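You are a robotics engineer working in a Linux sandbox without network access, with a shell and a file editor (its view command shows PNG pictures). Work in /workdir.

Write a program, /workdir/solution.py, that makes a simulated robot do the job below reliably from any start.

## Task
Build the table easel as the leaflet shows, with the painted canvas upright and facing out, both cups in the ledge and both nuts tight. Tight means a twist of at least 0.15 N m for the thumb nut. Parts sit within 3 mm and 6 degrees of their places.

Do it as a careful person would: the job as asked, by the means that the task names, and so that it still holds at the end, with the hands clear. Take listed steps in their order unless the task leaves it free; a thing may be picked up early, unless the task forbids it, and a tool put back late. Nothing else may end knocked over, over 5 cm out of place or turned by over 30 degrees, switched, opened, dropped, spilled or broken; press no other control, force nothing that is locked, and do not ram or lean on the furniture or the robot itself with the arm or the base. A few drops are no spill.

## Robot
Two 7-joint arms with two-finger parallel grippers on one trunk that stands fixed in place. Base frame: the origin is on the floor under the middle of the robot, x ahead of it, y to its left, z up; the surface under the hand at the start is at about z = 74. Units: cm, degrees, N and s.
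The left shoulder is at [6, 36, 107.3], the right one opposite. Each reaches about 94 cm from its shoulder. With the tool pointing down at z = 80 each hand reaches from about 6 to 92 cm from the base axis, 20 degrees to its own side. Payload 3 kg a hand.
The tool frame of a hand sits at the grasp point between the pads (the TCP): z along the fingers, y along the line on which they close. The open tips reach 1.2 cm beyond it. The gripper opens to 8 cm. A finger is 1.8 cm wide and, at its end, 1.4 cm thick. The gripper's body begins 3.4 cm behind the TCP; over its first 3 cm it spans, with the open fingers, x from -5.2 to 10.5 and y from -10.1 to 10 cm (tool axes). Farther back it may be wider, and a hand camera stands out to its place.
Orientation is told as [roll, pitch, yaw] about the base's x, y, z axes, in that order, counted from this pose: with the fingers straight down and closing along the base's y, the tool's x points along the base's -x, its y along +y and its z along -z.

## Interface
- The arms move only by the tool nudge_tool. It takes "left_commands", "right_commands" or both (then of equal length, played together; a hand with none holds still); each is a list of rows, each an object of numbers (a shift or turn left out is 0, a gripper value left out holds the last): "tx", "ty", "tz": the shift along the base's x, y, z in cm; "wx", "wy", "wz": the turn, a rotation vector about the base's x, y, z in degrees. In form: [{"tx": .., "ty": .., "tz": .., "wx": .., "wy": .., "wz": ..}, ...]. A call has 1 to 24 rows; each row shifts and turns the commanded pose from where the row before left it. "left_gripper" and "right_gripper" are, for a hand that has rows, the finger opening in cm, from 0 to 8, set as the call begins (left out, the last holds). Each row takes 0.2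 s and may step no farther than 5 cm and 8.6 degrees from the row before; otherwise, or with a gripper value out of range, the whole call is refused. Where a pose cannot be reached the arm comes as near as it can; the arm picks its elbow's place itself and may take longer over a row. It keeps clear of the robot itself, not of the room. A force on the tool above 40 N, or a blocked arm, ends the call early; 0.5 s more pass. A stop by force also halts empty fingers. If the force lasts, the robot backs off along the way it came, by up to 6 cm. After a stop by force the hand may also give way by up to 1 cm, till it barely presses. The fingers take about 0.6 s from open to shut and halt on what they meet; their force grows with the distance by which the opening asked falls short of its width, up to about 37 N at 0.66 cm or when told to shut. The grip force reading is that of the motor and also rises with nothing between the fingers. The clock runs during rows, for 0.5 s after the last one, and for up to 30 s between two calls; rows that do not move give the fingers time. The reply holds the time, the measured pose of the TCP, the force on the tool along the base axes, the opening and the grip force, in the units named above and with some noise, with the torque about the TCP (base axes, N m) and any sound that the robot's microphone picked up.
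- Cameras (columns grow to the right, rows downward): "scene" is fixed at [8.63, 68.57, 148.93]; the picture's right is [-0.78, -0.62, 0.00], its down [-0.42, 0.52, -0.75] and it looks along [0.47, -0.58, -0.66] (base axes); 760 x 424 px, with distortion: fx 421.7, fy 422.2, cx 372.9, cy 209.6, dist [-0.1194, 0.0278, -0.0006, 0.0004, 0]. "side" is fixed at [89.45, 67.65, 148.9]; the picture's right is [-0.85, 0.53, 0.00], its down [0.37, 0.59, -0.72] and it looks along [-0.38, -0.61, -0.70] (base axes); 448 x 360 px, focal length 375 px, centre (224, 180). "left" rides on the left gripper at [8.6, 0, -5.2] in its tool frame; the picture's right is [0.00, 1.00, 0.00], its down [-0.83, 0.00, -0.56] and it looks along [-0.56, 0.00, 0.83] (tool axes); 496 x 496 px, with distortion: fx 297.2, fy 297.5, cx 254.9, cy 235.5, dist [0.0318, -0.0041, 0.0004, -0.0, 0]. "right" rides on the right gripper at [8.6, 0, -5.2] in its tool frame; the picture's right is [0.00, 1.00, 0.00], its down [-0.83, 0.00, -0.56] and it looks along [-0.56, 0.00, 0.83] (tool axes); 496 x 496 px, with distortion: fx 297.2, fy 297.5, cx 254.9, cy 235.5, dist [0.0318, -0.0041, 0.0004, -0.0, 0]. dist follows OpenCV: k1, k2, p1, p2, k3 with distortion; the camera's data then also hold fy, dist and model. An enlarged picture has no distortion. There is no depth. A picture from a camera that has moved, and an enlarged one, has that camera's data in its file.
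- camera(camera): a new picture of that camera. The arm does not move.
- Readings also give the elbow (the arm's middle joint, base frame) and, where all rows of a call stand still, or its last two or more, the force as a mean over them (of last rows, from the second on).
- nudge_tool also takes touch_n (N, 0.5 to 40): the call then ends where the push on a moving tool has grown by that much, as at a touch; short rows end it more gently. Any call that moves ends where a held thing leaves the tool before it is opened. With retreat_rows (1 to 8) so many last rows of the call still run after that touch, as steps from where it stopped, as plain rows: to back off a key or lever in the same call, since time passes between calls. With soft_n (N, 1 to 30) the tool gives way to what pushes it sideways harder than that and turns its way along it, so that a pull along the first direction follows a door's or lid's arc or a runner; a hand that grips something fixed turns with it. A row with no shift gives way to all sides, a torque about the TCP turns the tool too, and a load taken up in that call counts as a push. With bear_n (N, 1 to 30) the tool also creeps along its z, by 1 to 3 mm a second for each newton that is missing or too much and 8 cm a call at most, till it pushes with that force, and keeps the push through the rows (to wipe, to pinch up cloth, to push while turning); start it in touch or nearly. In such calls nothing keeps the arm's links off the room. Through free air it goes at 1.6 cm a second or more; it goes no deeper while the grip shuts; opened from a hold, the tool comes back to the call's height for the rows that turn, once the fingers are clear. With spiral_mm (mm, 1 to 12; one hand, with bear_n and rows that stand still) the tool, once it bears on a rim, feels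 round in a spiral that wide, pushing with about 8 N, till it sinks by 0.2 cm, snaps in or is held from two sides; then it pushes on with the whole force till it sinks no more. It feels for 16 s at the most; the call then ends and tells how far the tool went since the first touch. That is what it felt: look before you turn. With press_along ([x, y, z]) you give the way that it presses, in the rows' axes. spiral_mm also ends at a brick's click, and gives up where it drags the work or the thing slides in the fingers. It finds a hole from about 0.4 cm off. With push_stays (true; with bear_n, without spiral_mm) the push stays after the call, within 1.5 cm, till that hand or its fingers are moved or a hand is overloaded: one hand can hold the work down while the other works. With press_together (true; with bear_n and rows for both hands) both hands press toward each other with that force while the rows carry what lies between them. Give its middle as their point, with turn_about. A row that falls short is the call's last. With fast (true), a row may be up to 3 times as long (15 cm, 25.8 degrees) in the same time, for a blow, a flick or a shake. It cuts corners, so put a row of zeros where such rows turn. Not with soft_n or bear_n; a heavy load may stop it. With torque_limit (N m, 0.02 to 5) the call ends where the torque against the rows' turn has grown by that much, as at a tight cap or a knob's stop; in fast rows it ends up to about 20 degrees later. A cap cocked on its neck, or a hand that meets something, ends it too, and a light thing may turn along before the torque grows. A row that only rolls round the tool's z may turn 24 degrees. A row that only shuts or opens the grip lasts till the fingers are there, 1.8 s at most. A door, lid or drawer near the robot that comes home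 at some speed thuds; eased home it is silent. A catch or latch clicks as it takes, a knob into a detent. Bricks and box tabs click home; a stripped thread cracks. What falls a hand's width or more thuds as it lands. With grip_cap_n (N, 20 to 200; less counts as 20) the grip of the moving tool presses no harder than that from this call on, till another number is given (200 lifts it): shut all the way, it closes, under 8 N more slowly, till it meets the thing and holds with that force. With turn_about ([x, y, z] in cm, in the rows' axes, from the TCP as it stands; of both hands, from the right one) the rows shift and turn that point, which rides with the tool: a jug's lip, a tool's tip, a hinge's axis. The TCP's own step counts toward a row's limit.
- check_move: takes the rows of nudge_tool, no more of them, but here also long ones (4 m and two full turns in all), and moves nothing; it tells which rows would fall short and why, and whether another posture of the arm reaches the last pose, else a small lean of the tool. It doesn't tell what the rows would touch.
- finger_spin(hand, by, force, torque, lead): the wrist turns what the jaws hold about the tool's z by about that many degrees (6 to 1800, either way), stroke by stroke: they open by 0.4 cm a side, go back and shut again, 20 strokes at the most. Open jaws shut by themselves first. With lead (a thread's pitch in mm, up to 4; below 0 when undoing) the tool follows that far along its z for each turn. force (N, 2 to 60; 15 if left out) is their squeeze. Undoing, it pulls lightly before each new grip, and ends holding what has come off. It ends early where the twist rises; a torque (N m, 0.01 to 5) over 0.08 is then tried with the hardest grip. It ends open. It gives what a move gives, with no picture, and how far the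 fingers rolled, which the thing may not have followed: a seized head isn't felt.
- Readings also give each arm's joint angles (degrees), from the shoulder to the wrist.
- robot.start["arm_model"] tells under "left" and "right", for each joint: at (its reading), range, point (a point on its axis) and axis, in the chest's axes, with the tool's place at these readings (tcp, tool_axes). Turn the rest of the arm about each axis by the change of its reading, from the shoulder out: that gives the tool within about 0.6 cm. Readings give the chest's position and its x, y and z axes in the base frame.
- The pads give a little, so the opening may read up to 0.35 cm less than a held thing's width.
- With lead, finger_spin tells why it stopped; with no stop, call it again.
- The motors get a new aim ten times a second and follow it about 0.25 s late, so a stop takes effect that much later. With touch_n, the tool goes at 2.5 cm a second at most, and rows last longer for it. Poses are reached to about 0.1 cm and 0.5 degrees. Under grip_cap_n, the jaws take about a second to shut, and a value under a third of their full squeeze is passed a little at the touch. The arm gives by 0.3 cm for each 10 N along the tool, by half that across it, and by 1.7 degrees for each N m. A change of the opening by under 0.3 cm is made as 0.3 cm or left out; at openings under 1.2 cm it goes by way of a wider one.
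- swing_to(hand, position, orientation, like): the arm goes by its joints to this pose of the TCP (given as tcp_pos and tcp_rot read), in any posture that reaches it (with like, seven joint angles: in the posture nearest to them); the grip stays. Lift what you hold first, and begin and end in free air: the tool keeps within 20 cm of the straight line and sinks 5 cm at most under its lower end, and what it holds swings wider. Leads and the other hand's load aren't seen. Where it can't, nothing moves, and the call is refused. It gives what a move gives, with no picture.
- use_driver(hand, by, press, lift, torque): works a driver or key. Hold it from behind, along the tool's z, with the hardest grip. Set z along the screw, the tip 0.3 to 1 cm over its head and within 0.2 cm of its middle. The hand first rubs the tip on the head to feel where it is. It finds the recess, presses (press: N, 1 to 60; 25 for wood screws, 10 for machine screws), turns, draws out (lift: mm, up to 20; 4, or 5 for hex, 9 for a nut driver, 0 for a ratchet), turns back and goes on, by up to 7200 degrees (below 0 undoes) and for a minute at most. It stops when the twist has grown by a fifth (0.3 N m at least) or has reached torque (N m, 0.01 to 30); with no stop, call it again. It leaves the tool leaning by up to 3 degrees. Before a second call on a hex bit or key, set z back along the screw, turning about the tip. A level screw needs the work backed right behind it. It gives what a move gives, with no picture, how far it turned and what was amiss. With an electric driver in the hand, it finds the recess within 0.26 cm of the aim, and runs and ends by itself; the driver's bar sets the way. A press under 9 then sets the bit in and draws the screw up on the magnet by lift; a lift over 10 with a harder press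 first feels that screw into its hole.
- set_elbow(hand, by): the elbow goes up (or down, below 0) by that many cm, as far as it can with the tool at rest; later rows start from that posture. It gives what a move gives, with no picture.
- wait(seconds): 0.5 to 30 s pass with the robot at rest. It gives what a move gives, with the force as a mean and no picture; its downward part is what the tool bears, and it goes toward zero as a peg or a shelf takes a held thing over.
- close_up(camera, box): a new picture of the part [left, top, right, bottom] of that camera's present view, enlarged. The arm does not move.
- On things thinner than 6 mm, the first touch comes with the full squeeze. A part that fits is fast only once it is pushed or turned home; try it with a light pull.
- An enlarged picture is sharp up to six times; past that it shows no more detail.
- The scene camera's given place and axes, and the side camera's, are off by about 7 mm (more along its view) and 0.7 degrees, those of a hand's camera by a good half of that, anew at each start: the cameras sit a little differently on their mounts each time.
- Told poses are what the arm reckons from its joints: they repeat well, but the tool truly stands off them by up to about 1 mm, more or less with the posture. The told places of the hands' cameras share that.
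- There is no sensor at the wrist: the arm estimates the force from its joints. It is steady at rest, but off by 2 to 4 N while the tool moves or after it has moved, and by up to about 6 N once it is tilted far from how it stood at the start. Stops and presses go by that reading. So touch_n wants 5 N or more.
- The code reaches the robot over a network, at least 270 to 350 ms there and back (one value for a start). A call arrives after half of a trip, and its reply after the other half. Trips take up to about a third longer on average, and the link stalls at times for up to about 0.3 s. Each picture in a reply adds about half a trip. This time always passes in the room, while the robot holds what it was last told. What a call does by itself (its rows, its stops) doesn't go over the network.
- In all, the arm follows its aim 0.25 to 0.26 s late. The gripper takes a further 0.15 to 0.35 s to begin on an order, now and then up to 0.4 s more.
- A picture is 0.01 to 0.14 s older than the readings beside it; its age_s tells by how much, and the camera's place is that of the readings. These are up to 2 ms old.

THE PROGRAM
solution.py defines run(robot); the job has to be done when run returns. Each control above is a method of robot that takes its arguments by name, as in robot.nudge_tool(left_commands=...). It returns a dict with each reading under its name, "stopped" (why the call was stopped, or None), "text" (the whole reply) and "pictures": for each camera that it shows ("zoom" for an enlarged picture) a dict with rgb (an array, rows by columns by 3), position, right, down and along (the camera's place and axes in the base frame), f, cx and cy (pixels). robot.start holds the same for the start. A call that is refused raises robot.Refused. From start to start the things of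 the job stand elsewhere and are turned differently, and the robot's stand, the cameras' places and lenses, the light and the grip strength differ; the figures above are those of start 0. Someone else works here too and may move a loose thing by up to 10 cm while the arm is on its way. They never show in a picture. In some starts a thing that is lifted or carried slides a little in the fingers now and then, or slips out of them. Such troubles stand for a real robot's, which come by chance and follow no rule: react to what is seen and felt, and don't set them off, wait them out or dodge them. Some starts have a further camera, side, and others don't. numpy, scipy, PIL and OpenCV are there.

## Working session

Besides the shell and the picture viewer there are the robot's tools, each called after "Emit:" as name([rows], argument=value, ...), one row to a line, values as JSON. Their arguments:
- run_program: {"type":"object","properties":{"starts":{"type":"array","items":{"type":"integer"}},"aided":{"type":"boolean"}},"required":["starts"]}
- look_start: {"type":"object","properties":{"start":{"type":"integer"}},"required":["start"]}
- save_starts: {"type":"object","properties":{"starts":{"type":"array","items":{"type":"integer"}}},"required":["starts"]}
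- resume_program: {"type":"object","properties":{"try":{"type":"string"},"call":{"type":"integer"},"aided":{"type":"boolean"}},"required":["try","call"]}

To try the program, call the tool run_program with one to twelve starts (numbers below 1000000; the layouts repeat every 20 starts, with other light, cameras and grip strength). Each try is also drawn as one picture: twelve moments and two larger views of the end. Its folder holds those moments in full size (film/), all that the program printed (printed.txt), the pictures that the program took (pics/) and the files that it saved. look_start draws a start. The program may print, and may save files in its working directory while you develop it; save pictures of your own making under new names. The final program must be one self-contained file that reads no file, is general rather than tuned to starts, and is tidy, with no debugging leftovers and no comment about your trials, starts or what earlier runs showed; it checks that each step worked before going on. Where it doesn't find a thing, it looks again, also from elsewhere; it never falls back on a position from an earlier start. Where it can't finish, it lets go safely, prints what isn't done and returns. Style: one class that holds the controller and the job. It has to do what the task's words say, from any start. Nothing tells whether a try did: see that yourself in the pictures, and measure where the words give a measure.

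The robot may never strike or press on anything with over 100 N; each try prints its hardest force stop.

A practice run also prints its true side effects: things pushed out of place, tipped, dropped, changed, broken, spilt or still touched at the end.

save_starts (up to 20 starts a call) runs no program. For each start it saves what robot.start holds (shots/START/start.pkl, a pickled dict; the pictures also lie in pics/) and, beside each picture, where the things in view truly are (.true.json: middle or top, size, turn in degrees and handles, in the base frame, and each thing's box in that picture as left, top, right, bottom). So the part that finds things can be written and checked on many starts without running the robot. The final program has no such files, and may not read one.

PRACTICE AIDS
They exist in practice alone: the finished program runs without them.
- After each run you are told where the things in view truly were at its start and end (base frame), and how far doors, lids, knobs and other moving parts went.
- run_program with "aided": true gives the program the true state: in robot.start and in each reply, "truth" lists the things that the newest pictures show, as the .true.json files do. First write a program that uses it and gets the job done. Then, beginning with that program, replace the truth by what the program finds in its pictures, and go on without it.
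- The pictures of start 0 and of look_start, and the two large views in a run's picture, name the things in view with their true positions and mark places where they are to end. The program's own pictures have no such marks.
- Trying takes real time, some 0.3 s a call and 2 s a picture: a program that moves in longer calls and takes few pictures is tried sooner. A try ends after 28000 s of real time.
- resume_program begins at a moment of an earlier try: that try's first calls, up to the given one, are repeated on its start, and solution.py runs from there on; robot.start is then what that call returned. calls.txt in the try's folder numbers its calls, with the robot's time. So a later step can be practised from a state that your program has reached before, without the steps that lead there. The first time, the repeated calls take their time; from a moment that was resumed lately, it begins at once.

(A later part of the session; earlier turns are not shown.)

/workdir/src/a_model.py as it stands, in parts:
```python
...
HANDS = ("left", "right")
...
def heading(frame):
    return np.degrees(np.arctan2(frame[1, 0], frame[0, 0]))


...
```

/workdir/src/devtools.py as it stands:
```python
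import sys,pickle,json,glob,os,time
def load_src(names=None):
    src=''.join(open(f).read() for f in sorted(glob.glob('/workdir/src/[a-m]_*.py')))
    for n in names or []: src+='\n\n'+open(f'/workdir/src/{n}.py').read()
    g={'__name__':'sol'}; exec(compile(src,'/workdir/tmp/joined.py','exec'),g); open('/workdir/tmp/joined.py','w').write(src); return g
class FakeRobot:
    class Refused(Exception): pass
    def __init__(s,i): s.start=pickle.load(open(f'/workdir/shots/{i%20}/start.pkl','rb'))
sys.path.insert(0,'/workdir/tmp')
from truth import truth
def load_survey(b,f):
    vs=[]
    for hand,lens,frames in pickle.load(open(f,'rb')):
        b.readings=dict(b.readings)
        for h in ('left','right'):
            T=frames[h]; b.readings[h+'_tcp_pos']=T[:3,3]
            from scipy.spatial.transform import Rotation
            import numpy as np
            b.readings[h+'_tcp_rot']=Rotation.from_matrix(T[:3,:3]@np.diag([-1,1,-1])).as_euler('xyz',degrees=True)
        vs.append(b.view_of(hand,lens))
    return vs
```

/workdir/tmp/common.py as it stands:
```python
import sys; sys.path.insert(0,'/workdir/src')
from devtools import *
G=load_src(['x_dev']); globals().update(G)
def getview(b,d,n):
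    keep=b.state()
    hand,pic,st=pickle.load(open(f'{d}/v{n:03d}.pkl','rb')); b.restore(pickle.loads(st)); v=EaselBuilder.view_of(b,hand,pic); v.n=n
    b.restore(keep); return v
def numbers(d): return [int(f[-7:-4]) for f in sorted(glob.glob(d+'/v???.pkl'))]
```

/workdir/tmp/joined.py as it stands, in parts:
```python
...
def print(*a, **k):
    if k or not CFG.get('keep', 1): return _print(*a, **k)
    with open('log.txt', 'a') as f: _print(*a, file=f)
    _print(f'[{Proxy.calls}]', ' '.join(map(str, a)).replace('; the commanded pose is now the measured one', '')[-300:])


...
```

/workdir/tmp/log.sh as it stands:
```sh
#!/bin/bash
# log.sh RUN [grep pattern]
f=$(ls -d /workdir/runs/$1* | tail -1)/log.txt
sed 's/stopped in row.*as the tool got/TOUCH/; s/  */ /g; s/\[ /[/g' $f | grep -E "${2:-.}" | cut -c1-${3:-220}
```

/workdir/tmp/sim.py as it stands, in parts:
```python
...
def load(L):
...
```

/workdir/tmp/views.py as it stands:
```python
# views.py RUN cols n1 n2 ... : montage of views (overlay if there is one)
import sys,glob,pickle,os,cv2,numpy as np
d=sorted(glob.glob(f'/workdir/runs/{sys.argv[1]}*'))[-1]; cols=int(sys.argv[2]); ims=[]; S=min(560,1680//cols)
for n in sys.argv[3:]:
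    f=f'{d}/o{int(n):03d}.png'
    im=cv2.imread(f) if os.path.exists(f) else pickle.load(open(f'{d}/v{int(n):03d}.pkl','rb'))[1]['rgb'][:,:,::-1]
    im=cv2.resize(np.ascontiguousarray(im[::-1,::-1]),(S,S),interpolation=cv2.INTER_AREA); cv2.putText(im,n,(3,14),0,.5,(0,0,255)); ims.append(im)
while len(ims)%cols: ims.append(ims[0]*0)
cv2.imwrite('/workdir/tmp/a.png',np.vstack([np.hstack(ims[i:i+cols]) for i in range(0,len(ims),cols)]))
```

Emit:
run_program(starts=[122,124,125,127,129,130,131,132,133,136])

```text
start 122: the program ran to its end; ended at 713 s after 306 calls; force stops 0; side effects: easel stretcher is still touched; picture: runs/034_start122/film.png
truly, at the start (base frame, cm): easel base middle [64.9, 17.0, 76.2], turned -90.0 degrees; front stretcher middle [60.6, 39.0, 75.8], turned -90.0 degrees; upright middle [50.9, 42.5, 75.8], turned -144.0 degrees; corner brace middle [52.2, 3.0, 75.6], turned -110.0 degrees; corner brace middle [52.2, -4.7, 75.6], turned -110.0 degrees; upright middle [55.9, 42.5, 75.8], turned -144.0 degrees; corner brace middle [52.2, -12.4, 75.6], turned -110.0 degrees; corner brace middle [52.2, -20.1, 75.6], turned -110.0 degrees; canvas ledge middle [71.3, 44.6, 75.8], turned 113.0 degrees; painted canvas middle [74.4, -5.0, 82.4], turned -90.0 degrees; clamp rail middle [66.2, -4.5, 75.8], turned -90.0 degrees; dipper cup middle [48.1, 21.6, 76.6], turned 78.0 degrees; dipper cup middle [69.0, -18.5, 76.6], turned 59.0 degrees; thumb nut middle [59.1, 3.5, 75.5], turned 90.0 degrees; thumb nut middle [59.1, -2.5, 75.5], turned 90.0 degrees; long grey parts board middle [62.9, 17.0, 75.0], turned -90.0 degrees
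truly, at the end (base frame, cm): easel base middle [57.4, 19.5, 76.2], turned -92.0 degrees; front stretcher middle [49.6, 20.7, 89.9], turned 88.0 degrees; upright middle [50.9, 42.6, 75.8], turned -44.0 degrees; corner brace middle [52.2, 3.1, 75.6], turned -107.0 degrees; corner brace middle [52.2, -4.6, 75.6], turned -107.0 degrees; upright middle [55.9, 42.6, 75.8], turned -44.0 degrees; corner brace middle [52.2, -12.3, 75.6], turned -107.0 degrees; corner brace middle [52.2, -20.0, 75.6], turned -107.0 degrees; canvas ledge middle [71.4, 44.6, 75.8], turned 113.0 degrees; painted canvas middle [74.4, -4.9, 82.4], turned -90.0 degrees; clamp rail middle [66.2, -4.4, 75.8], turned -90.0 degrees; dipper cup middle [61.0, -19.0, 76.6], turned 77.0 degrees; dipper cup middle [69.0, -18.4, 76.6], turned 59.0 degrees; thumb nut middle [58.9, -9.1, 75.5], turned 90.0 degrees; thumb nut middle [59.1, -2.4, 75.5], turned 90.0 degrees; long grey parts board middle [62.9, 17.1, 75.0], turned -90.0 degrees
[188] Trouble: the stretcher is not in its seat.
[301] Trouble: the stretcher did not go in.
[302] Trouble: there is no place to put the stretcher down.
[303] Trouble: there is no place to put the stretcher down.
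[304] Trouble: there is no place to put the stretcher down.
[305] Trouble: there is no place to put the stretcher down.
[306] Trouble: there is no place to put the stretcher down.
[306] eback (most recent call last):
  File "solution.py", line 1894, in run
    assert b.persist(b.do_step, kind, seat); b.checkpoint(str(i + 1))
           ~~~~~~~~~^^^^^^^^^^^^^^^^^^^^^^^
AssertionError

start 124: the program ran to its end; ended at 2046 s after 935 calls; force stops 0; side effects: none; picture: runs/034_start124/film.png
truly, at the start (base frame, cm): easel base middle [62.9, 17.9, 76.2], turned 97.0 degrees; front stretcher middle [53.9, 36.6, 75.8], turned -90.0 degrees; upright middle [44.2, 40.2, 75.8], turned -163.0 degrees; corner brace middle [45.4, 0.6, 75.6], turned -112.0 degrees; corner brace middle [45.4, -7.1, 75.6], turned -112.0 degrees; upright middle [49.2, 40.2, 75.8], turned -163.0 degrees; corner brace middle [45.4, -14.8, 75.6], turned -112.0 degrees; corner brace middle [45.4, -22.5, 75.6], turned -112.0 degrees; canvas ledge middle [71.0, 42.7, 75.8], turned 28.0 degrees; painted canvas middle [67.7, -7.4, 82.4], turned -90.0 degrees; clamp rail middle [59.5, -6.9, 75.8], turned -90.0 degrees; dipper cup middle [56.3, -25.3, 76.6], turned -121.0 degrees; dipper cup middle [43.5, 9.7, 76.6], turned -46.0 degrees; thumb nut middle [54.5, 4.1, 75.5], turned -86.0 degrees; thumb nut middle [50.7, -5.5, 75.5], turned -155.0 degrees; long grey parts board middle [56.2, 14.6, 75.0], turned -90.0 degrees
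truly, at the end (base frame, cm): easel base middle [51.7, 16.8, 76.2], turned -88.0 degrees; front stretcher middle [44.0, 16.6, 77.8], turned 92.0 degrees; upright middle [51.5, 22.8, 88.0], turned 178.0 degrees; corner brace middle [55.0, 10.9, 79.0], turned -88.0 degrees; corner brace middle [54.7, 22.9, 79.0], turned -89.0 degrees; upright middle [51.9, 10.8, 88.0], turned 178.0 degrees; corner brace middle [48.3, 22.7, 79.0], turned 92.0 degrees; corner brace middle [48.7, 10.7, 79.0], turned 92.0 degrees; canvas ledge middle [50.7, 16.8, 82.4], turned -88.0 degrees; painted canvas middle [49.5, 16.7, 90.2], turned -88.0 degrees; clamp rail middle [50.4, 16.8, 98.0], turned -88.0 degrees; dipper cup middle [51.0, 5.8, 84.0], turned 157.0 degrees; dipper cup middle [50.3, 27.7, 84.0], turned 18.0 degrees; thumb nut middle [51.9, 10.8, 99.5], turned -72.0 degrees; thumb nut middle [51.5, 22.8, 99.5], turned -20.0 degrees; folded white t-shirt middle [53.7, -46.9, 77.1], turned -89.0 degrees
[361] Trouble: the brace is not in its seat.
[564] Trouble: the left hand was stopped (stopped in row 5 (left hand): the held thing left the tool).
[769] Trouble: the stud is not where it was expected.
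[935] FINISHED

start 125: the program ran to its end; ended at 2030 s after 855 calls; force stops 0; side effects: none; picture: runs/034_start125/film.png
truly, at the start (base frame, cm): easel base middle [44.7, 21.7, 76.2], turned -88.0 degrees; front stretcher middle [39.7, 43.6, 75.8], turned -88.0 degrees; upright middle [29.9, 46.8, 75.8], turned -165.0 degrees; corner brace middle [32.3, 7.3, 75.6], turned -110.0 degrees; corner brace middle [32.6, -0.4, 75.6], turned -110.0 degrees; upright middle [34.9, 46.9, 75.8], turned -165.0 degrees; corner brace middle [32.8, -8.1, 75.6], turned -110.0 degrees; corner brace middle [33.1, -15.8, 75.6], turned -110.0 degrees; canvas ledge middle [57.0, 51.0, 75.8], turned 56.0 degrees; painted canvas middle [54.8, 0.0, 82.4], turned -88.0 degrees; clamp rail middle [46.6, 0.2, 75.8], turned -88.0 degrees; dipper cup middle [53.3, -10.9, 76.6], turned -77.0 degrees; dipper cup middle [41.3, -14.9, 76.6], turned 35.0 degrees; thumb nut middle [39.3, 8.0, 75.5], turned 92.0 degrees; thumb nut middle [40.4, -0.9, 75.5], turned -112.0 degrees; yellow t-shirt middle [65.7, -35.4, 76.8], its own corners (two of the hem, then the upper outer ends) [[72.0, -37.2, 74.2], [69.1, -28.5, 74.2], [66.1, -25.8, 74.1], [70.1, -43.6, 74.1]], the middle of its top edge [55.7, -33.3, 74.2], 20% lying open
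truly, at the end (base frame, cm): easel base middle [47.1, 24.7, 76.2], turned -88.0 degrees; front stretcher middle [39.4, 24.5, 77.8], turned -88.0 degrees; upright middle [46.9, 30.6, 88.0], turned -2.0 degrees; corner brace middle [50.4, 18.7, 79.0], turned -88.0 degrees; corner brace middle [50.1, 30.7, 79.0], turned -88.0 degrees; upright middle [47.2, 18.7, 88.0], turned 178.0 degrees; corner brace middle [43.7, 30.6, 79.0], turned 92.0 degrees; corner brace middle [44.1, 18.5, 79.0], turned 92.0 degrees; canvas ledge middle [46.1, 24.6, 82.4], turned -88.0 degrees; painted canvas middle [44.9, 24.6, 90.2], turned -88.0 degrees; clamp rail middle [45.8, 24.7, 98.0], turned -88.0 degrees; dipper cup middle [46.4, 13.6, 84.0], turned -155.0 degrees; dipper cup middle [45.7, 35.6, 84.0], turned 161.0 degrees; thumb nut middle [47.2, 18.7, 99.5], turned 12.0 degrees; thumb nut middle [46.8, 30.6, 99.5], turned -70.0 degrees; yellow petal middle [56.2, -77.0, 74.8], turned 8.0 degrees
[465] Trouble: the left hand was stopped (stopped in row 5 (left hand): the held thing left the tool).
[694] Trouble: the left hand did not arrive (stopped in row 9 (left hand): the held thing left the tool).
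[855] FINISHED

start 127: the program ran to its end; ended at 2446 s after 1227 calls; force stops 0; side effects: none; picture: runs/034_start127/film.png
truly, at the start (base frame, cm): easel base middle [47.9, 17.4, 76.1], turned -88.0 degrees; front stretcher middle [55.4, 38.7, 75.8], turned -89.0 degrees; upright middle [45.6, 42.0, 75.8], turned -33.0 degrees; corner brace middle [47.7, 2.5, 75.6], turned -105.0 degrees; corner brace middle [47.8, -5.2, 75.6], turned -105.0 degrees; upright middle [50.6, 42.1, 75.8], turned -33.0 degrees; corner brace middle [48.0, -12.9, 75.6], turned -105.0 degrees; corner brace middle [48.2, -20.6, 75.6], turned -105.0 degrees; canvas ledge middle [70.3, 45.7, 75.8], turned -68.0 degrees; painted canvas middle [70.1, -5.0, 82.4], turned -89.0 degrees; clamp rail middle [61.9, -4.7, 75.8], turned -89.0 degrees; dipper cup middle [59.0, -17.0, 76.6], turned -84.0 degrees; dipper cup middle [68.9, -16.2, 76.6], turned 25.0 degrees; thumb nut middle [54.6, 3.1, 75.5], turned 91.0 degrees; thumb nut middle [53.6, -4.9, 75.5], turned -3.0 degrees; long grey parts board middle [58.2, 16.7, 75.0], turned -89.0 degrees
truly, at the end (base frame, cm): easel base middle [53.6, 19.5, 76.2], turned -89.0 degrees; front stretcher middle [45.9, 19.4, 77.8], turned 91.0 degrees; upright middle [53.5, 25.5, 88.0], turned 177.0 degrees; corner brace middle [56.7, 25.5, 79.0], turned -88.0 degrees; corner brace middle [56.9, 13.5, 79.0], turned -88.0 degrees; upright middle [53.7, 13.5, 88.0], turned -93.0 degrees; corner brace middle [50.5, 13.5, 79.0], turned 91.0 degrees; corner brace middle [50.3, 25.5, 79.0], turned 91.0 degrees; canvas ledge middle [52.6, 19.5, 82.4], turned -89.0 degrees; painted canvas middle [51.4, 19.4, 90.2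], turned -89.0 degrees; clamp rail middle [52.4, 19.5, 98.0], turned -89.0 degrees; dipper cup middle [52.4, 30.4, 84.0], turned -154.0 degrees; dipper cup middle [52.8, 8.5, 84.0], turned -25.0 degrees; thumb nut middle [53.5, 25.5, 99.5], turned 93.0 degrees; thumb nut middle [53.7, 13.5, 99.5], turned -119.0 degrees; long grey parts board middle [58.2, 16.7, 75.0], turned -89.0 degrees
[39] Trouble: the views of the base disagree.
[671] Trouble: the stud is not where it was expected.
[718] Trouble: the stud is not where it was expected.
[888] Trouble: the cup is not in its seat.
[952] Trouble: the cup is not in its seat.
[1019] Trouble: the cup is not in its seat.
[1093] Trouble: the cup is not in its seat.
[1160] Trouble: the cup is not in its seat.
[1227] Trouble: the cup is not in its seat.
[1227] 840, in free_hands
    if self.troubles > CFG.get('tries', 99): raise SystemError('dev: enough')
                                             ^^^^^^^^^^^^^^^^^^^^^^^^^^^^^^^^
SystemError: dev: enough

start 129: the program ran to its end; ended at 1720 s after 848 calls; force stops 0; side effects: none; picture: runs/034_start129/film.png
truly, at the start (base frame, cm): easel base middle [52.2, 21.6, 76.2], turned -91.0 degrees; front stretcher middle [48.2, 43.7, 75.8], turned -91.0 degrees; upright middle [38.5, 47.3, 75.8], turned -164.0 degrees; corner brace middle [39.3, 7.8, 75.6], turned -112.0 degrees; corner brace middle [39.2, 0.1, 75.6], turned -112.0 degrees; upright middle [43.5, 47.3, 75.8], turned -164.0 degrees; corner brace middle [39.1, -7.6, 75.6], turned -112.0 degrees; corner brace middle [39.0, -15.3, 75.6], turned -112.0 degrees; canvas ledge middle [64.8, 52.1, 75.8], turned -129.0 degrees; painted canvas middle [61.4, -0.5, 82.4], turned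 -91.0 degrees; clamp rail middle [53.3, 0.1, 75.8], turned -91.0 degrees; dipper cup middle [57.8, -14.6, 76.6], turned -86.0 degrees; dipper cup middle [46.4, -5.4, 76.6], turned 70.0 degrees; thumb nut middle [47.9, 10.5, 75.5], turned 161.0 degrees; thumb nut middle [44.7, 0.9, 75.5], turned 13.0 degrees; long grey parts board middle [50.2, 21.7, 75.0], turned -91.0 degrees
truly, at the end (base frame, cm): easel base middle [52.2, 24.6, 76.2], turned -91.0 degrees; front stretcher middle [44.5, 24.7, 77.8], turned -91.0 degrees; upright middle [52.0, 30.6, 88.0], turned -90.0 degrees; corner brace middle [49.0, 30.7, 79.0], turned 90.0 degrees; corner brace middle [55.2, 18.6, 79.0], turned -91.0 degrees; upright middle [52.1, 18.6, 88.0], turned 177.0 degrees; corner brace middle [55.4, 30.6, 79.0], turned -91.0 degrees; corner brace middle [49.0, 18.7, 79.0], turned 89.0 degrees; canvas ledge middle [51.1, 24.6, 82.4], turned -90.0 degrees; painted canvas middle [49.8, 24.6, 90.2], turned -89.0 degrees; clamp rail middle [50.7, 24.6, 98.1], turned -89.0 degrees; dipper cup middle [57.8, -14.6, 76.6], turned -86.0 degrees; dipper cup middle [46.4, -5.4, 76.6], turned 70.0 degrees; thumb nut middle [52.2, 8.4, 75.5], turned 177.0 degrees; thumb nut middle [52.1, 18.6, 99.5], turned -67.0 degrees; leaflet middle [84.2, 9.9, 87.3], turned -76.0 degrees
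[206] Trouble: the left hand did not arrive (stopped in row 4 (left hand): the held thing left the tool).
[562] Trouble: the right hand was stopped (stopped in row 4 (right hand): the held thing left the tool).
[714] Trouble: the nut is not where it was expected.
[738] Trouble: a part can't be moved to where it is needed.
[760] Trouble: a part can't be moved to where it is needed.
[782] Trouble: a part can't be moved to where it is needed.
[804] Trouble: a part can't be moved to where it is needed.
[826] Trouble: a part can't be moved to where it is needed.
[848] Trouble: a part can't be moved to where it is needed.
[848] eback (most recent call last):
  File "solution.py", line 1894, in run
    assert b.persist(b.do_step, kind, seat); b.checkpoint(str(i + 1))
           ~~~~~~~~~^^^^^^^^^^^^^^^^^^^^^^^
AssertionError

start 130: the program ran to its end; ended at 2030 s after 886 calls; force stops 0; side effects: none; picture: runs/034_start130/film.png
truly, at the start (base frame, cm): easel base middle [60.1, 12.1, 76.2], turned -90.0 degrees; front stretcher middle [55.6, 34.1, 75.8], turned -90.0 degrees; upright middle [45.9, 37.5, 75.8], turned -155.0 degrees; corner brace middle [47.4, -2.0, 75.6], turned -110.0 degrees; corner brace middle [47.4, -9.7, 75.6], turned -110.0 degrees; upright middle [50.9, 37.6, 75.8], turned -155.0 degrees; corner brace middle [47.5, -17.4, 75.6], turned -110.0 degrees; corner brace middle [47.5, -25.1, 75.6], turned -110.0 degrees; canvas ledge middle [73.7, 39.2, 75.7], turned 65.0 degrees; painted canvas middle [69.7, -9.8, 82.4], turned -90.0 degrees; clamp rail middle [61.5, -9.4, 75.8], turned -90.0 degrees; dipper cup middle [75.9, 5.8, 75.7], turned 18.0 degrees; dipper cup middle [39.0, 8.7, 75.5], turned 93.0 degrees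; thumb nut middle [47.6, 5.9, 75.5], turned -43.0 degrees; thumb nut middle [55.4, 0.5, 75.5], turned -7.0 degrees; long grey parts board middle [58.1, 12.1, 75.0], turned -90.0 degrees
truly, at the end (base frame, cm): easel base middle [53.7, 14.9, 76.2], turned -90.0 degrees; front stretcher middle [46.0, 14.9, 77.8], turned 90.0 degrees; upright middle [53.5, 21.0, 88.0], turned 177.0 degrees; corner brace middle [56.8, 21.0, 79.0], turned -90.0 degrees; corner brace middle [56.9, 8.9, 79.0], turned -89.0 degrees; upright middle [53.6, 9.0, 88.0], turned -93.0 degrees; corner brace middle [50.5, 20.9, 79.0], turned 90.0 degrees; corner brace middle [50.5, 8.9, 79.0], turned 90.0 degrees; canvas ledge middle [52.6, 15.0, 82.4], turned -90.0 degrees; painted canvas middle [51.4, 15.0, 90.2], turned -89.0 degrees; clamp rail middle [52.3, 15.0, 98.1], turned -89.0 degrees; dipper cup middle [52.7, 4.0, 84.0], turned 78.0 degrees; dipper cup middle [52.5, 25.9, 84.0], turned 146.0 degrees; thumb nut middle [53.4, 21.0, 99.5], turned -155.0 degrees; thumb nut middle [53.5, 9.0, 99.6], turned -98.0 degrees; folded white t-shirt middle [53.7, -46.9, 77.1], turned -89.0 degrees
[487] Trouble: the left hand did not arrive (stopped in row 11 (left hand): the held thing left the tool).
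[886] FINISHED

start 131: the program ran to its end; ended at 1912 s after 839 calls; force stops 0; side effects: none; picture: runs/034_start131/film.png
truly, at the start (base frame, cm): easel base middle [54.1, 23.2, 76.2], turned -94.0 degrees; front stretcher middle [45.1, 44.1, 75.8], turned -90.0 degrees; upright middle [35.4, 47.7, 75.8], turned -166.0 degrees; corner brace middle [36.3, 8.2, 75.6], turned -113.0 degrees; corner brace middle [36.3, 0.5, 75.6], turned -113.0 degrees; upright middle [40.4, 47.7, 75.8], turned -166.0 degrees; corner brace middle [36.2, -7.2, 75.6], turned -113.0 degrees; corner brace middle [36.1, -14.9, 75.6], turned -113.0 degrees; canvas ledge middle [55.2, 47.3, 75.8], turned -90.0 degrees; painted canvas middle [58.5, 0.0, 82.4], turned -90.0 degrees; clamp rail middle [50.3, 0.6, 75.8], turned -90.0 degrees; dipper cup middle [56.0, -15.2, 76.6], turned -66.0 degrees; dipper cup middle [66.9, 10.9, 75.5], turned -90.0 degrees; thumb nut middle [43.3, 8.6, 75.5], turned 90.0 degrees; thumb nut middle [43.2, 2.6, 75.5], turned 90.0 degrees; long grey parts board middle [47.2, 22.1, 75.0], turned -90.0 degrees
truly, at the end (base frame, cm): easel base middle [51.5, 25.1, 76.2], turned -90.0 degrees; front stretcher middle [43.9, 25.1, 77.8], turned -90.0 degrees; upright middle [51.5, 19.1, 88.0], turned 176.0 degrees; corner brace middle [54.6, 19.0, 79.0], turned -90.0 degrees; corner brace middle [54.7, 31.0, 79.0], turned -91.0 degrees; upright middle [51.5, 31.0, 88.0], turned 176.0 degrees; corner brace middle [48.4, 31.1, 79.0], turned 89.0 degrees; corner brace middle [48.3, 19.1, 79.0], turned 90.0 degrees; canvas ledge middle [50.5, 25.1, 82.4], turned -91.0 degrees; painted canvas middle [49.3, 25.0, 90.2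], turned -90.0 degrees; clamp rail middle [50.3, 25.1, 98.0], turned -90.0 degrees; dipper cup middle [50.4, 14.1, 84.0], turned -153.0 degrees; dipper cup middle [50.6, 36.1, 84.0], turned 23.0 degrees; thumb nut middle [51.5, 31.0, 99.5], turned 127.0 degrees; thumb nut middle [51.4, 19.1, 99.5], turned -141.0 degrees; yellow petal middle [61.2, -77.0, 74.8], turned 8.0 degrees
[121] Trouble: the stretcher is not where it was expected.
[749] Trouble: the right hand did not arrive (stopped in row 13 (right hand): the held thing left the tool).
[839] FINISHED

start 132: the program ran to its end; ended at 1817 s after 785 calls; force stops 0; side effects: none; picture: runs/034_start132/film.png
truly, at the start (base frame, cm): easel base middle [44.4, 17.8, 76.2], turned -88.0 degrees; front stretcher middle [46.2, 40.0, 75.8], turned -90.0 degrees; upright middle [36.5, 43.5, 75.8], turned -130.0 degrees; corner brace middle [37.8, 4.0, 75.6], turned -109.0 degrees; corner brace middle [37.8, -3.7, 75.6], turned -109.0 degrees; upright middle [41.5, 43.5, 75.8], turned -130.0 degrees; corner brace middle [37.8, -11.4, 75.6], turned -109.0 degrees; corner brace middle [37.8, -19.1, 75.6], turned -109.0 degrees; canvas ledge middle [64.9, 34.2, 75.6], turned -77.0 degrees; painted canvas middle [60.0, -4.0, 82.4], turned -90.0 degrees; clamp rail middle [51.8, -3.5, 75.8], turned -90.0 degrees; dipper cup middle [65.2, 2.0, 76.1], turned 24.0 degrees; dipper cup middle [49.9, -15.9, 76.6], turned -152.0 degrees; thumb nut middle [43.5, 5.2, 75.5], turned 121.0 degrees; thumb nut middle [44.7, -1.5, 75.5], turned 90.0 degrees; yellow t-shirt middle [70.7, -40.4, 76.8], its own corners (two of the hem, then the upper outer ends) [[77.0, -42.2, 74.2], [74.1, -33.5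, 74.2], [71.1, -30.8, 74.1], [75.1, -48.6, 74.1]], the middle of its top edge [60.7, -38.3, 74.2], 20% lying open
truly, at the end (base frame, cm): easel base middle [51.6, 21.1, 76.2], turned -91.0 degrees; front stretcher middle [43.9, 21.1, 77.8], turned -91.0 degrees; upright middle [51.5, 15.1, 88.0], turned 176.0 degrees; corner brace middle [54.7, 15.0, 79.0], turned -91.0 degrees; corner brace middle [54.8, 27.1, 79.0], turned -91.0 degrees; upright middle [51.7, 27.0, 88.0], turned 179.0 degrees; corner brace middle [48.5, 27.1, 79.0], turned 89.0 degrees; corner brace middle [48.3, 15.1, 79.0], turned 90.0 degrees; canvas ledge middle [50.6, 21.1, 82.4], turned -91.0 degrees; painted canvas middle [49.4, 21.1, 90.2], turned -91.0 degrees; clamp rail middle [50.3, 21.1, 98.0], turned -91.0 degrees; dipper cup middle [65.3, 2.0, 76.1], turned 24.0 degrees; dipper cup middle [50.0, -15.9, 76.6], turned -152.0 degrees; thumb nut middle [47.0, 3.7, 75.5], turned -156.0 degrees; thumb nut middle [51.4, 15.1, 99.5], turned -25.0 degrees; leaflet middle [85.6, 3.4, 87.3], turned -88.0 degrees
[653] Trouble: the left hand did not arrive (stopped in row 22 (left hand): the held thing left the tool).
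[675] Trouble: a part can't be moved to where it is needed.
[697] Trouble: a part can't be moved to where it is needed.
[719] Trouble: a part can't be moved to where it is needed.
[741] Trouble: a part can't be moved to where it is needed.
[763] Trouble: a part can't be moved to where it is needed.
[785] Trouble: a part can't be moved to where it is needed.
[785] eback (most recent call last):
  File "solution.py", line 1894, in run
    assert b.persist(b.do_step, kind, seat); b.checkpoint(str(i + 1))
           ~~~~~~~~~^^^^^^^^^^^^^^^^^^^^^^^
AssertionError

start 133: the program ran to its end; ended at 1857 s after 795 calls; force stops 0; side effects: none; picture: runs/034_start133/film.png
truly, at the start (base frame, cm): easel base middle [68.6, 21.3, 76.2], turned 13.0 degrees; front stretcher middle [56.9, 44.0, 75.8], turned -90.0 degrees; upright middle [47.2, 47.5, 75.8], turned -155.0 degrees; corner brace middle [48.4, 8.0, 75.6], turned -111.0 degrees; corner brace middle [48.4, 0.3, 75.6], turned -111.0 degrees; upright middle [52.2, 47.5, 75.8], turned -155.0 degrees; corner brace middle [48.4, -7.4, 75.6], turned -111.0 degrees; corner brace middle [48.4, -15.1, 75.6], turned -111.0 degrees; canvas ledge middle [65.1, 49.1, 75.8], turned -100.0 degrees; painted canvas middle [70.7, 0.0, 82.4], turned -90.0 degrees; clamp rail middle [62.5, 0.5, 75.8], turned -90.0 degrees; dipper cup middle [52.5, 25.6, 76.6], turned -153.0 degrees; dipper cup middle [56.2, -22.9, 75.5], turned -1.0 degrees; thumb nut middle [53.6, 0.9, 75.5], turned 60.0 degrees; thumb nut middle [48.8, 17.8, 75.5], turned 47.0 degrees; folded white t-shirt middle [53.7, -36.9, 77.1], turned -89.0 degrees
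truly, at the end (base frame, cm): easel base middle [54.7, 25.0, 76.2], turned -90.0 degrees; front stretcher middle [47.0, 25.0, 77.8], turned 90.0 degrees; upright middle [54.7, 31.0, 88.0], turned -94.0 degrees; corner brace middle [57.8, 19.0, 79.0], turned -90.0 degrees; corner brace middle [57.8, 31.0, 79.0], turned -90.0 degrees; upright middle [54.7, 19.0, 88.0], turned -93.0 degrees; corner brace middle [51.5, 31.0, 79.0], turned 90.0 degrees; corner brace middle [51.5, 19.0, 79.0], turned 90.0 degrees; canvas ledge middle [53.7, 25.0, 82.4], turned -90.0 degrees; painted canvas middle [52.5, 24.9, 90.2], turned -89.0 degrees; clamp rail middle [53.5, 25.1, 98.0], turned -90.0 degrees; dipper cup middle [53.8, 14.0, 84.0], turned -170.0 degrees; dipper cup middle [53.6, 35.9, 84.0], turned -43.0 degrees; thumb nut middle [54.7, 19.0, 99.5], turned 162.0 degrees; thumb nut middle [54.7, 31.0, 99.5], turned 171.0 degrees; folded white t-shirt middle [53.7, -36.9, 77.1], turned -89.0 degrees
[795] FINISHED

start 136: the program ran to its end; ended at 2227 s after 965 calls; force stops 0; side effects: none; picture: runs/034_start136/film.png
truly, at the start (base frame, cm): easel base middle [53.4, 19.4, 76.2], turned -88.0 degrees; front stretcher middle [48.2, 41.2, 75.8], turned -88.0 degrees; upright middle [38.4, 44.3, 75.8], turned -157.0 degrees; corner brace middle [41.2, 4.9, 75.6], turned -108.0 degrees; corner brace middle [41.5, -2.8, 75.6], turned -108.0 degrees; upright middle [43.4, 44.5, 75.8], turned -157.0 degrees; corner brace middle [41.8, -10.5, 75.6], turned -108.0 degrees; corner brace middle [42.1, -18.2, 75.6], turned -108.0 degrees; canvas ledge middle [66.7, 46.3, 75.7], turned 110.0 degrees; painted canvas middle [63.8, -2.2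, 82.4], turned -88.0 degrees; clamp rail middle [55.6, -2.0, 75.8], turned -88.0 degrees; dipper cup middle [39.9, 20.5, 76.6], turned -135.0 degrees; dipper cup middle [56.4, -16.4, 76.6], turned 41.0 degrees; thumb nut middle [48.1, 5.7, 75.5], turned 92.0 degrees; thumb nut middle [48.8, 1.2, 75.5], turned 65.0 degrees; long grey parts board middle [51.4, 19.3, 75.0], turned -88.0 degrees
truly, at the end (base frame, cm): easel base middle [52.0, 22.4, 76.2], turned -88.0 degrees; front stretcher middle [44.3, 22.1, 77.8], turned -88.0 degrees; upright middle [52.2, 16.4, 88.0], turned -180.0 degrees; corner brace middle [55.4, 16.5, 79.0], turned -87.0 degrees; corner brace middle [54.9, 28.5, 79.0], turned -88.0 degrees; upright middle [51.7, 28.4, 88.0], turned 178.0 degrees; corner brace middle [48.6, 28.3, 79.0], turned 92.0 degrees; corner brace middle [49.0, 16.3, 79.0], turned 92.0 degrees; canvas ledge middle [51.0, 22.4, 82.4], turned -88.0 degrees; painted canvas middle [49.8, 22.3, 90.2], turned -87.0 degrees; clamp rail middle [50.8, 22.4, 98.0], turned -87.0 degrees; dipper cup middle [50.5, 33.4, 84.0], turned -96.0 degrees; dipper cup middle [51.4, 11.4, 84.0], turned -64.0 degrees; thumb nut middle [51.7, 28.4, 99.5], turned 102.0 degrees; thumb nut middle [52.2, 16.4, 99.5], turned 163.0 degrees; folded white t-shirt middle [48.7, -41.9, 77.1], turned -89.0 degrees
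[217] Trouble: the upright is not where it was expected.
[327] Trouble: the right hand did not arrive (out of reach).
[413] Trouble: the brace is not where it was expected.
[899] Trouble: the cup is not where it was expected.
[965] FINISHED
```

```bash
cd /workdir; awk 'NR%12==0' tmp/mem.txt | head -12; tmp/log.sh 034_start122 . 200 | sed -n '3,60p'
```

```text
05:16:25 2088 1896 42 12.76
05:22:26 1810 2173 42 1.72
05:28:27 1699 2285 38 3.55
05:34:28 1719 2264 38 0.76
05:40:28 892 3092 15 1.38
[22] fit board@None v19 sup [0.33 0.42 0.46 0.49 0.52 0.64] n=181 d [-0.13 -0.29 0.18] [-0. 0. 0.5] sd [0.02 0.02 0.03]
[57] fit board@None v19 sup [0.83 0.38 0.92 0.71 0.58 0.67] n=267 d [-0.15 -0.2 -0.03] [-0. 0. -0.1] sd [0.02 0.02 0.02]
[57] fit board@None v19 sup [0.83 0.38 0.92 0.71 0.58 0.68] n=267 d [-0.16 -0.2 -0.03] [-0. 0. -0.1] sd [0.02 0.02 0.02]
[57] fit board@None v19 sup [0.85 0.37 0.91 0.73 0.58 0.66] n=268 d [-0.15 -0.2 -0.1 ] [-0. 0. -0.1] sd [0.02 0.02 0.03]
[74] board [62.9 16.9 74.4]; leaflet [95.3 25. 87.2]; canvas [74.3 -5. 82.3]; base [64.9 16.9 76.2]; ledge [71.5 44.5 75.8]; rail [66.2 -4.6 75.8]; upright [56.1 42.6 75.7]; upright [51.1 42.6 75.7]; 
[74] == -1 cpu 44
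[74] take cup right at [48.3 21.7 77.4] z [0.01 0. -1. ] x [0.7 -0.72 0.01]
[77] fit cup@None v77 sup [0.38] n=49 d [-0.07 -0.05 0.01] [-0.2 0.4 1.9] sd [0.01 0.01 0.02]
[84] fit cup@right v84 sup [0.45] n=45 d [-0.06 0.01 0.01] [0.1 0. -0. ] sd [0.01 0. 0.01]
[89] nudge_tool right {'touch_n': 5} -> TOUCH F [-0.7, 0.2, 0.3] at [60.97 -19.06 77.47] op 2.94
[91] take nut right at [59. 3.4 76.3] z [0. 0. -1.] x [-0.86 -0.52 -0. ]
[94] fit nut@None v94 sup [0.17] n=22 d [0.02 0.03 -0.01] [-0.1 -0.3 -0.5] sd [0.02 0.01 0.04]
[106] nudge_tool right {'touch_n': 5} -> TOUCH F [-0.9, 0.9, 0.7] at [58.89 -9.21 76.58] op 2.41
[110] take base left at [64.9 16.9 76.4] z [0. -0. -1.] x [-0. 1. -0.]
[125] nudge_tool left {'touch_n': 5} -> TOUCH F [-1.2, -0.3, -1.5] at [58.38 19.99 76.41] op 3.19
[130] == 0 cpu 54
[130] take stretcher left at [60.3 42.8 76.5] z [-0. -0.42 -0.91] x [-0. -0.91 0.42]
[144] take stretcher right at [56.2 -4.6 96.5] z [-0.24 0.7 -0.67] x [-0.66 0.39 0.64]
[173] nudge_tool right {'touch_n': 8} -> TOUCH F [-2.0, -1.1, 0.5] at [50.76 20. 79.81] op 1.74
[176] fit stretcher@right v176 sup [0.44] n=23 d [0.14 0.01 -0.14] [0.2 0.5 0.3] sd [0.01 0.01 0.03]
[179] fit base@None v179 sup [0.1] n=17 d [-0.09 -0. -0.02] [-0. 0. 0.6] sd [0.02 0.02 0.03]
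[179] fit stretcher@base v179 sup [0.17] n=12 d [0.02 0. -0.09] [-0.4 -0.5 -0.1] sd [0.03 0.02 0.1 ]
[179] fit stretcher@base v179 sup [0.32] n=25 d [0.34 0.02 0.03] [-0.2 0.7 0.1] sd [0.01 0.02 0.05]
[182] fit base@None v182 sup [0.13 0.18] n=59 d [0.01 -0.03 0.09] [0. 0. -0.9] sd [0.01 0.01 0.02]
[182] fit stretcher@base v182 sup [0.17 0.18] n=26 d [-0.03 0.01 -0.25] [-0.6 0.5 -0.2] sd [0.01 0.01 0.02]
[182] fit stretcher@base v182 sup [0.24 0.24] n=38 d [0.31 -0.14 -0.06] [-0.6 1.3 -1.2] sd [0.01 0.01 0.02]
[185] fit base@None v185 sup [0.14 0.18 0.13] n=80 d [0.02 0. 0.06] [0. 0. -0.6] sd [0.03 0.02 0.03]
[185] fit stretcher@base v185 sup [0.17 0.29 0.2 ] n=53 d [0.01 0.04 -0.38] [-1.3 1. -0.1] sd [0.03 0.03 0.04]
[185] fit stretcher@base v185 sup [0.29 0.29 0.25] n=71 d [0.29 -0.12 0.03] [-0.6 0.6 -0.9] sd [0.02 0.03 0.03]
[188] fit base@None v188 sup [0.15 0.16 0.12 0.13] n=96 d [0.06 0.02 -0.01] [0.1 0. -0.4] sd [0.02 0.02 0.02]
[188] fit stretcher@base v188 sup [0.17 0.18 0.19 0.17] n=59 d [-0.02 0.02 -0.3 ] [-1.3 0.2 -0.1] sd [0.02 0.02 0.04]
[188] fit stretcher@base v188 sup [0.29 0.29 0.25 0.23] n=94 d [0.28 -0.13 0.03] [-0.7 0.6 -0.9] sd [0.02 0.02 0.02]
[188] inspect stretcher [0.29 -0.96 0.01] [0.2 0.7 -2.1] [0.21 -0.89 0.1 ] [2.6 -0.5 -2.2] [0.25 -0.93 0.07] [0.4 -0.3 -2.2] [0.25 -0.91 0.03] [0.2 0.1 -2.1]
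Trouble: the stretcher is not in its seat.
[188] free_hands
[213] fit base@None v199 sup [0.27 0.2 0.35] n=193 d [-0.32 0.02 0. ] [0.5 0.6 2.4] sd [0.03 0.02 0.03]
[213] take stretcher right at [49.7 19.7 78.8] z [0.01 -0. -1. ] x [-0.03 -1. 0. ]
[237] nudge_tool right {'touch_n': 8} -> TOUCH F [-0.6, -0.5, -1.0] at [49.74 20.25 79.94] op 1.74
[241] nudge_tool right {'touch_n': 8} -> TOUCH F [-0.1, 0.5, 2.0] at [49.82 20.46 79.89] op 1.74
[245] nudge_tool right {'touch_n': 8} -> TOUCH F [0.2, 0.4, 1.6] at [49.8 20.59 79.81] op 1.74
[248] fit stretcher@right v248 sup [0.5] n=24 d [-0.01 -0. -0.04] [0. -0. -0.] sd [0.01 0.01 0.02]
[256] fit stretcher@right v256 sup [0.47] n=23 d [-0. -0. -0.] [0. -0. 0.] sd [0.15 0.01 0.02]
[263] nudge_tool right {'touch_n': 8} -> TOUCH F [0.2, 0.8, 1.7] at [49.89 20.35 79.77] op 1.74
[266] fit stretcher@right v266 sup [0.49] n=23 d [-0. 0. -0.05] [0. 0.1 -0. ] sd [0.01 0.01 0.02]
[267] nudge_tool right {'touch_n': 8} -> TOUCH F [0.7, -0.4, 0.8] at [49.9 20.47 79.65] op 1.74
[270] fit stretcher@right v270 sup [0.49] n=24 d [-0. 0. -0.07] [0. 0. -0.] sd [0.01 0.01 0.02]
[271] nudge_tool right {'touch_n': 8} -> TOUCH F [-0.8, -0.9, 0.8] at [49.94 20.74 79.58] op 1.74
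[279] fit stretcher@right v279 sup [0.46] n=22 d [0. -0. 0.01] [-0. 0. 0.] sd [0.15 0.01 0.02]
[289] nudge_tool right {'touch_n': 8} -> TOUCH F [-0.2, 0.5, 1.1] at [49.84 20.34 79.52] op 1.74
[292] fit stretcher@right v292 sup [0.5] n=24 d [0. -0. -0.] [0. -0.2 -0.1] sd [0.01 0.01 0.02]
[292] fit stretcher@right v292 sup [0.5] n=24 d [0. -0. -0.] [0. -0.2 -0.1] sd [0.01 0.01 0.02]
[293] nudge_tool right {'touch_n': 8} -> TOUCH F [-0.3, -0.4, 1.5] at [49.89 20.56 79.5 ] op 1.76
[297] nudge_tool right {'touch_n': 8} -> TOUCH F [-1.3, 0.0, 0.5] at [49.96 20.73 79.5 ] op 1.76
Trouble: the stretcher did not go in.
[301] free_hands
Trouble: there is no place to put the stretcher down.
[302] free_hands
Trouble: there is no place to put the stretcher down.
```

```bash
cd /workdir && ls runs/034_start122/v*.pkl | sed 's/.*v\([0-9]*\).pkl/\1/' | awk '$1>128' | tr '\n' ' '; sed -n '170,180p' runs/034_start122/calls.txt | cut -c1-200; python3 tmp/views.py 034_start122 4 162 166 170 176 179 182 234 240
```

```text
130 133 135 140 144 147 149 158 162 163 165 166 168 169 176 179 182 185 188 196 199 202 207 210 213 216 218 223 226 227 229 230 232 233 240 244 248 252 253 255 256 258 259 266 270 274 278 279 281 282 284 285 292 296 300 170 342.8 s nudge_tool
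171 344.2 s nudge_tool
172 345.6 s nudge_tool
173 347.6 s nudge_tool
174 363.0 s nudge_tool
175 365.0 s nudge_tool
176 365.2 s close_up
177 368.5 s nudge_tool
178 370.8 s nudge_tool
179 371.1 s close_up
180 372.0 s check_moveTraceback (most recent call last):
  File "/workdir/tmp/views.py", line 6, in <module>
    im=cv2.imread(f) if os.path.exists(f) else pickle.load(open(f'{d}/v{int(n):03d}.pkl','rb'))[1]['rgb'][:,:,::-1]
                                                           ~~~~^^^^^^^^^^^^^^^^^^^^^^^^^^^^^^^
FileNotFoundError: [Errno 2] No such file or directory: '/workdir/runs/034_start122/v170.pkl'
```

```bash
cd /workdir && python3 tmp/views.py 034_start122 4 162 165 168 176 179 232 233 240
```

```text
(no output)
```

View /workdir/tmp/a.png

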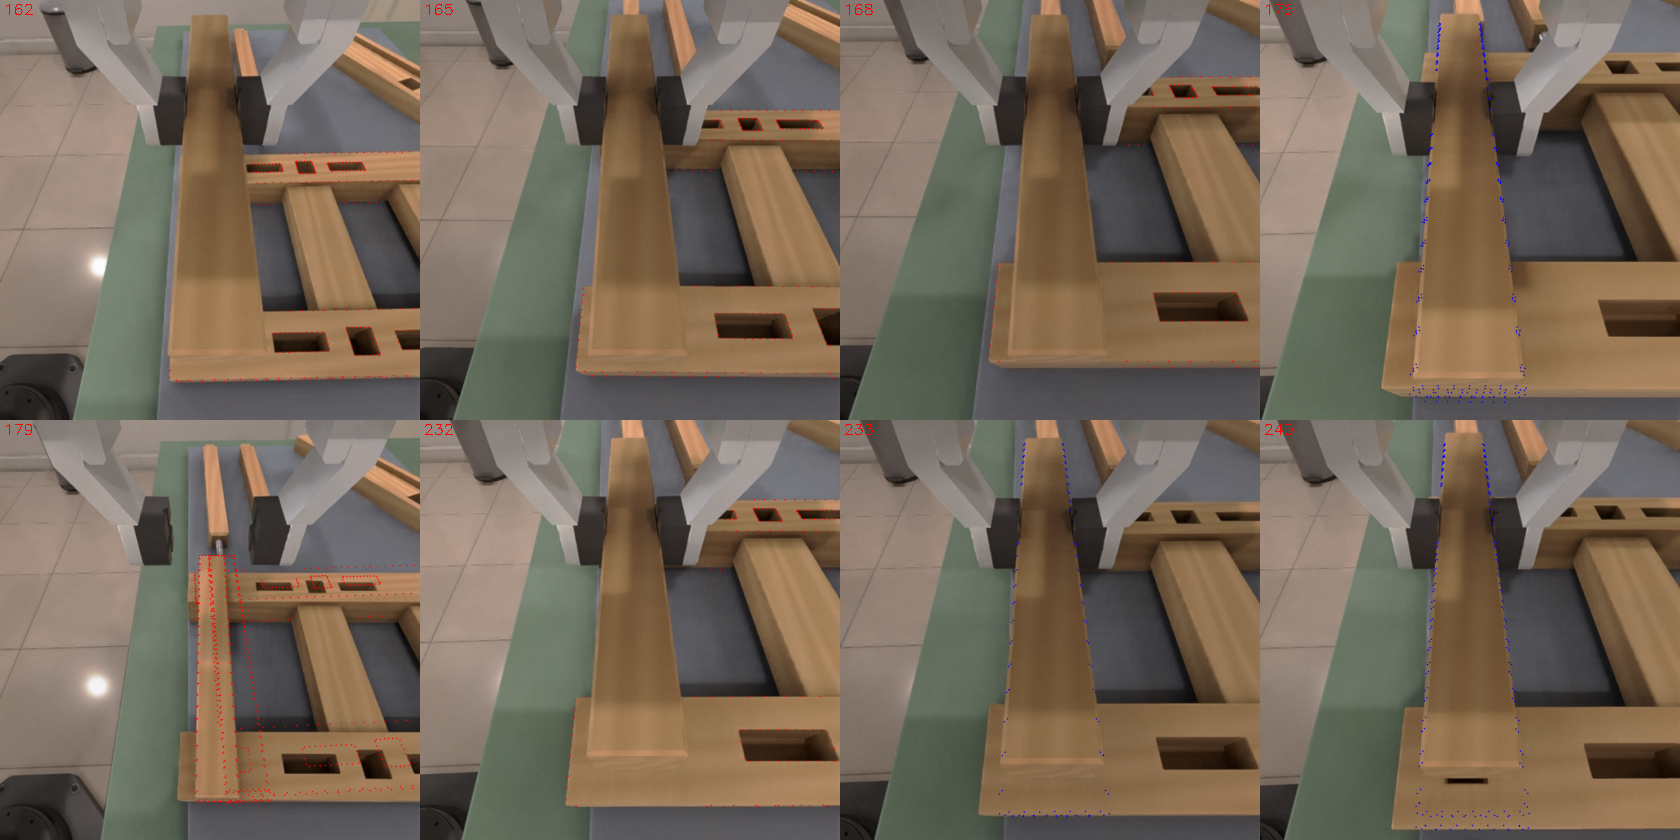

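```bash
cd /workdir && export OMP_NUM_THREADS=1; cat > tmp/trace.py <<'E'
# trace.py RUN kind n0 n1 : in-hand / place of a thing at each view
from common import *
d=sorted(glob.glob(f'/workdir/runs/{sys.argv[1]}*'))[-1]
for n in numbers(d):
    if int(sys.argv[3])<=n<=int(sys.argv[4]):
        hand,pic,st=pickle.load(open(f'{d}/v{n:03d}.pkl','rb')); st=pickle.loads(st)
        base=[t for t in st['things'] if t['kind']=='base'][0]
        out=[f"{t['carrier']} {t['place'][:3,3]} {Rotation.from_matrix(t['place'][:3,:3]).as_rotvec(degrees=True).round(1)}" for t in st['things'] if t['kind']==sys.argv[2] and (t['carrier'] in HANDS or len(sys.argv)>5)]
        print(n,hand,np.array(st['readings'][hand+'_tcp_pos']),'base',base['place'][:3,3],'%.1f'%heading(base['place']),*out)
E
python3 tmp/trace.py 034_start122 stretcher 140 253;  python3 tmp/views.py 034_start122 4 158 163 166 169 218 223 227 230
```

```text
[0] 140 left [60.06 42.93 80.43] base [58.46 19.99 74.88] -90.0 left [ 3.09 -0.8   2.3 ] [-88.4 -19.7 -19.7]
[0] 144 left [53.95 -2.38 99.01] base [58.46 19.99 74.88] -90.0 left [ 3.1  -0.75  2.27] [-88.5 -19.5 -19.4]
[0] 147 right [ 58.03 -10.12 101.84] base [58.46 19.99 74.88] -90.0 left [ 3.1  -0.76  2.28] [-88.5 -19.7 -19.4]
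[0] 149 right [57.11 -7.24 98.82] base [58.46 19.99 74.88] -90.0 left [ 3.07 -0.64  2.33] [-88.4 -18.9 -20.1]
[0] 158 right [56.27 -4.77 96.58] base [58.46 19.99 74.88] -90.0 right [ 0.  -0.   1.2] [  0.  179.9   0. ]
[0] 162 right [50.88 20.05 86.28] base [58.46 19.99 74.88] -90.0 right [-0.02  0.11  1.24] [  0.5 179.5  -0. ]
[0] 163 right [50.88 20.05 86.28] base [58.46 19.99 74.88] -90.0 right [-0.02  0.11  1.24] [  0.5 179.5  -0. ]
[0] 165 right [50.65 19.93 82.43] base [58.33 19.96 75.05] -89.4 right [-0.01  0.13  1.18] [  0.3 179.9   0. ]
[0] 166 right [50.65 19.93 82.43] base [58.33 19.96 75.05] -89.4 right [-0.01  0.13  1.18] [  0.3 179.9   0. ]
[0] 168 right [50.6  19.84 80.45] base [58.31 19.96 75.08] -89.5 right [-0.01  0.13  1.17] [  0.2 179.7  -0. ]
[0] 169 right [50.6  19.84 80.45] base [58.31 19.96 75.08] -89.5 right [-0.01  0.13  1.17] [  0.2 179.7  -0. ]
[0] 176 right [49.61 19.8  78.8 ] base [58.32 19.98 75.07] -89.4 right [0.11 0.11 1.21] [  0.5 179.3  -0. ]
[0] 179 right [49.33 19.91 86.04] base [58.32 19.98 75.07] -89.4
[0] 182 right [45.7  19.66 97.56] base [58.32 19.98 75.07] -89.4
[0] 185 right [47.82 16.32 97.51] base [58.32 19.98 75.07] -89.4
[0] 188 right [47.66 23.05 97.52] base [58.32 19.98 75.07] -89.4
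[0] 196 left [ 44.7   54.02 113.44] base [58.32 19.98 75.07] -89.4
[0] 199 left [ 64.46  45.98 113.35] base [58.32 19.98 75.07] -89.4
[0] 202 left [ 44.46  21.99 113.33] base [58.32 19.98 75.07] -89.4
[0] 207 right [ 44.61 -12.09 113.52] base [58.32 19.98 75.07] -89.4
[0] 210 right [ 64.62 -18.04 113.36] base [58.32 19.98 75.07] -89.4
[0] 213 right [ 59.58   4.88 112.38] base [58.32 19.98 75.07] -89.4
[0] 216 right [49.63 19.75 86.76] base [57.39 19.38 74.87] -92.0
[0] 218 right [49.51 19.59 82.34] base [57.39 19.38 74.87] -92.0
[0] 223 right [49.5  19.53 82.93] base [57.39 19.38 74.87] -92.0 right [-0.02  0.    1.27] [-180.     0.     0.2]
[0] 226 right [49.7  19.66 86.18] base [57.39 19.38 74.87] -92.0 right [0.23 0.13 1.16] [-179.9    0.2    2.1]
[0] 227 right [49.7  19.66 86.18] base [57.39 19.38 74.87] -92.0 right [0.23 0.13 1.16] [-179.9    0.2    2.1]
[0] 229 right [49.71 20.22 82.43] base [57.39 19.47 75.05] -91.6 right [0.44 0.13 1.19] [179.9  -0.6   1.4]
[0] 230 right [49.71 20.22 82.43] base [57.39 19.47 75.05] -91.6 right [0.44 0.13 1.19] [179.9  -0.6   1.4]
[0] 232 right [49.68 20.21 80.33] base [57.36 19.47 75.09] -91.6 right [0.47 0.13 1.15] [179.9  -0.5   1. ]
[0] 233 right [49.68 20.21 80.33] base [57.36 19.47 75.09] -91.6 right [0.47 0.13 1.15] [179.9  -0.5   1. ]
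[0] 240 right [49.69 20.48 79.87] base [57.36 19.49 75.08] -91.6 right [0.45 0.12 1.16] [179.9  -0.6   1.2]
[0] 244 right [49.71 20.63 79.8 ] base [57.36 19.49 75.08] -91.6 right [0.62 0.12 1.15] [179.9  -0.1   1.4]
[0] 248 right [49.74 20.79 79.76] base [57.36 19.49 75.08] -91.6 right [0.71 0.12 1.09] [179.8  -0.    1.5]
[0] 252 right [49.61 20.79 86.3 ] base [57.36 19.49 75.08] -91.6 right [0.86 0.12 1.06] [179.8  -0.1   1.5]
[0] 253 right [49.61 20.79 86.3 ] base [57.36 19.49 75.08] -91.6 right [0.86 0.12 1.06] [179.8  -0.1   1.5]
```

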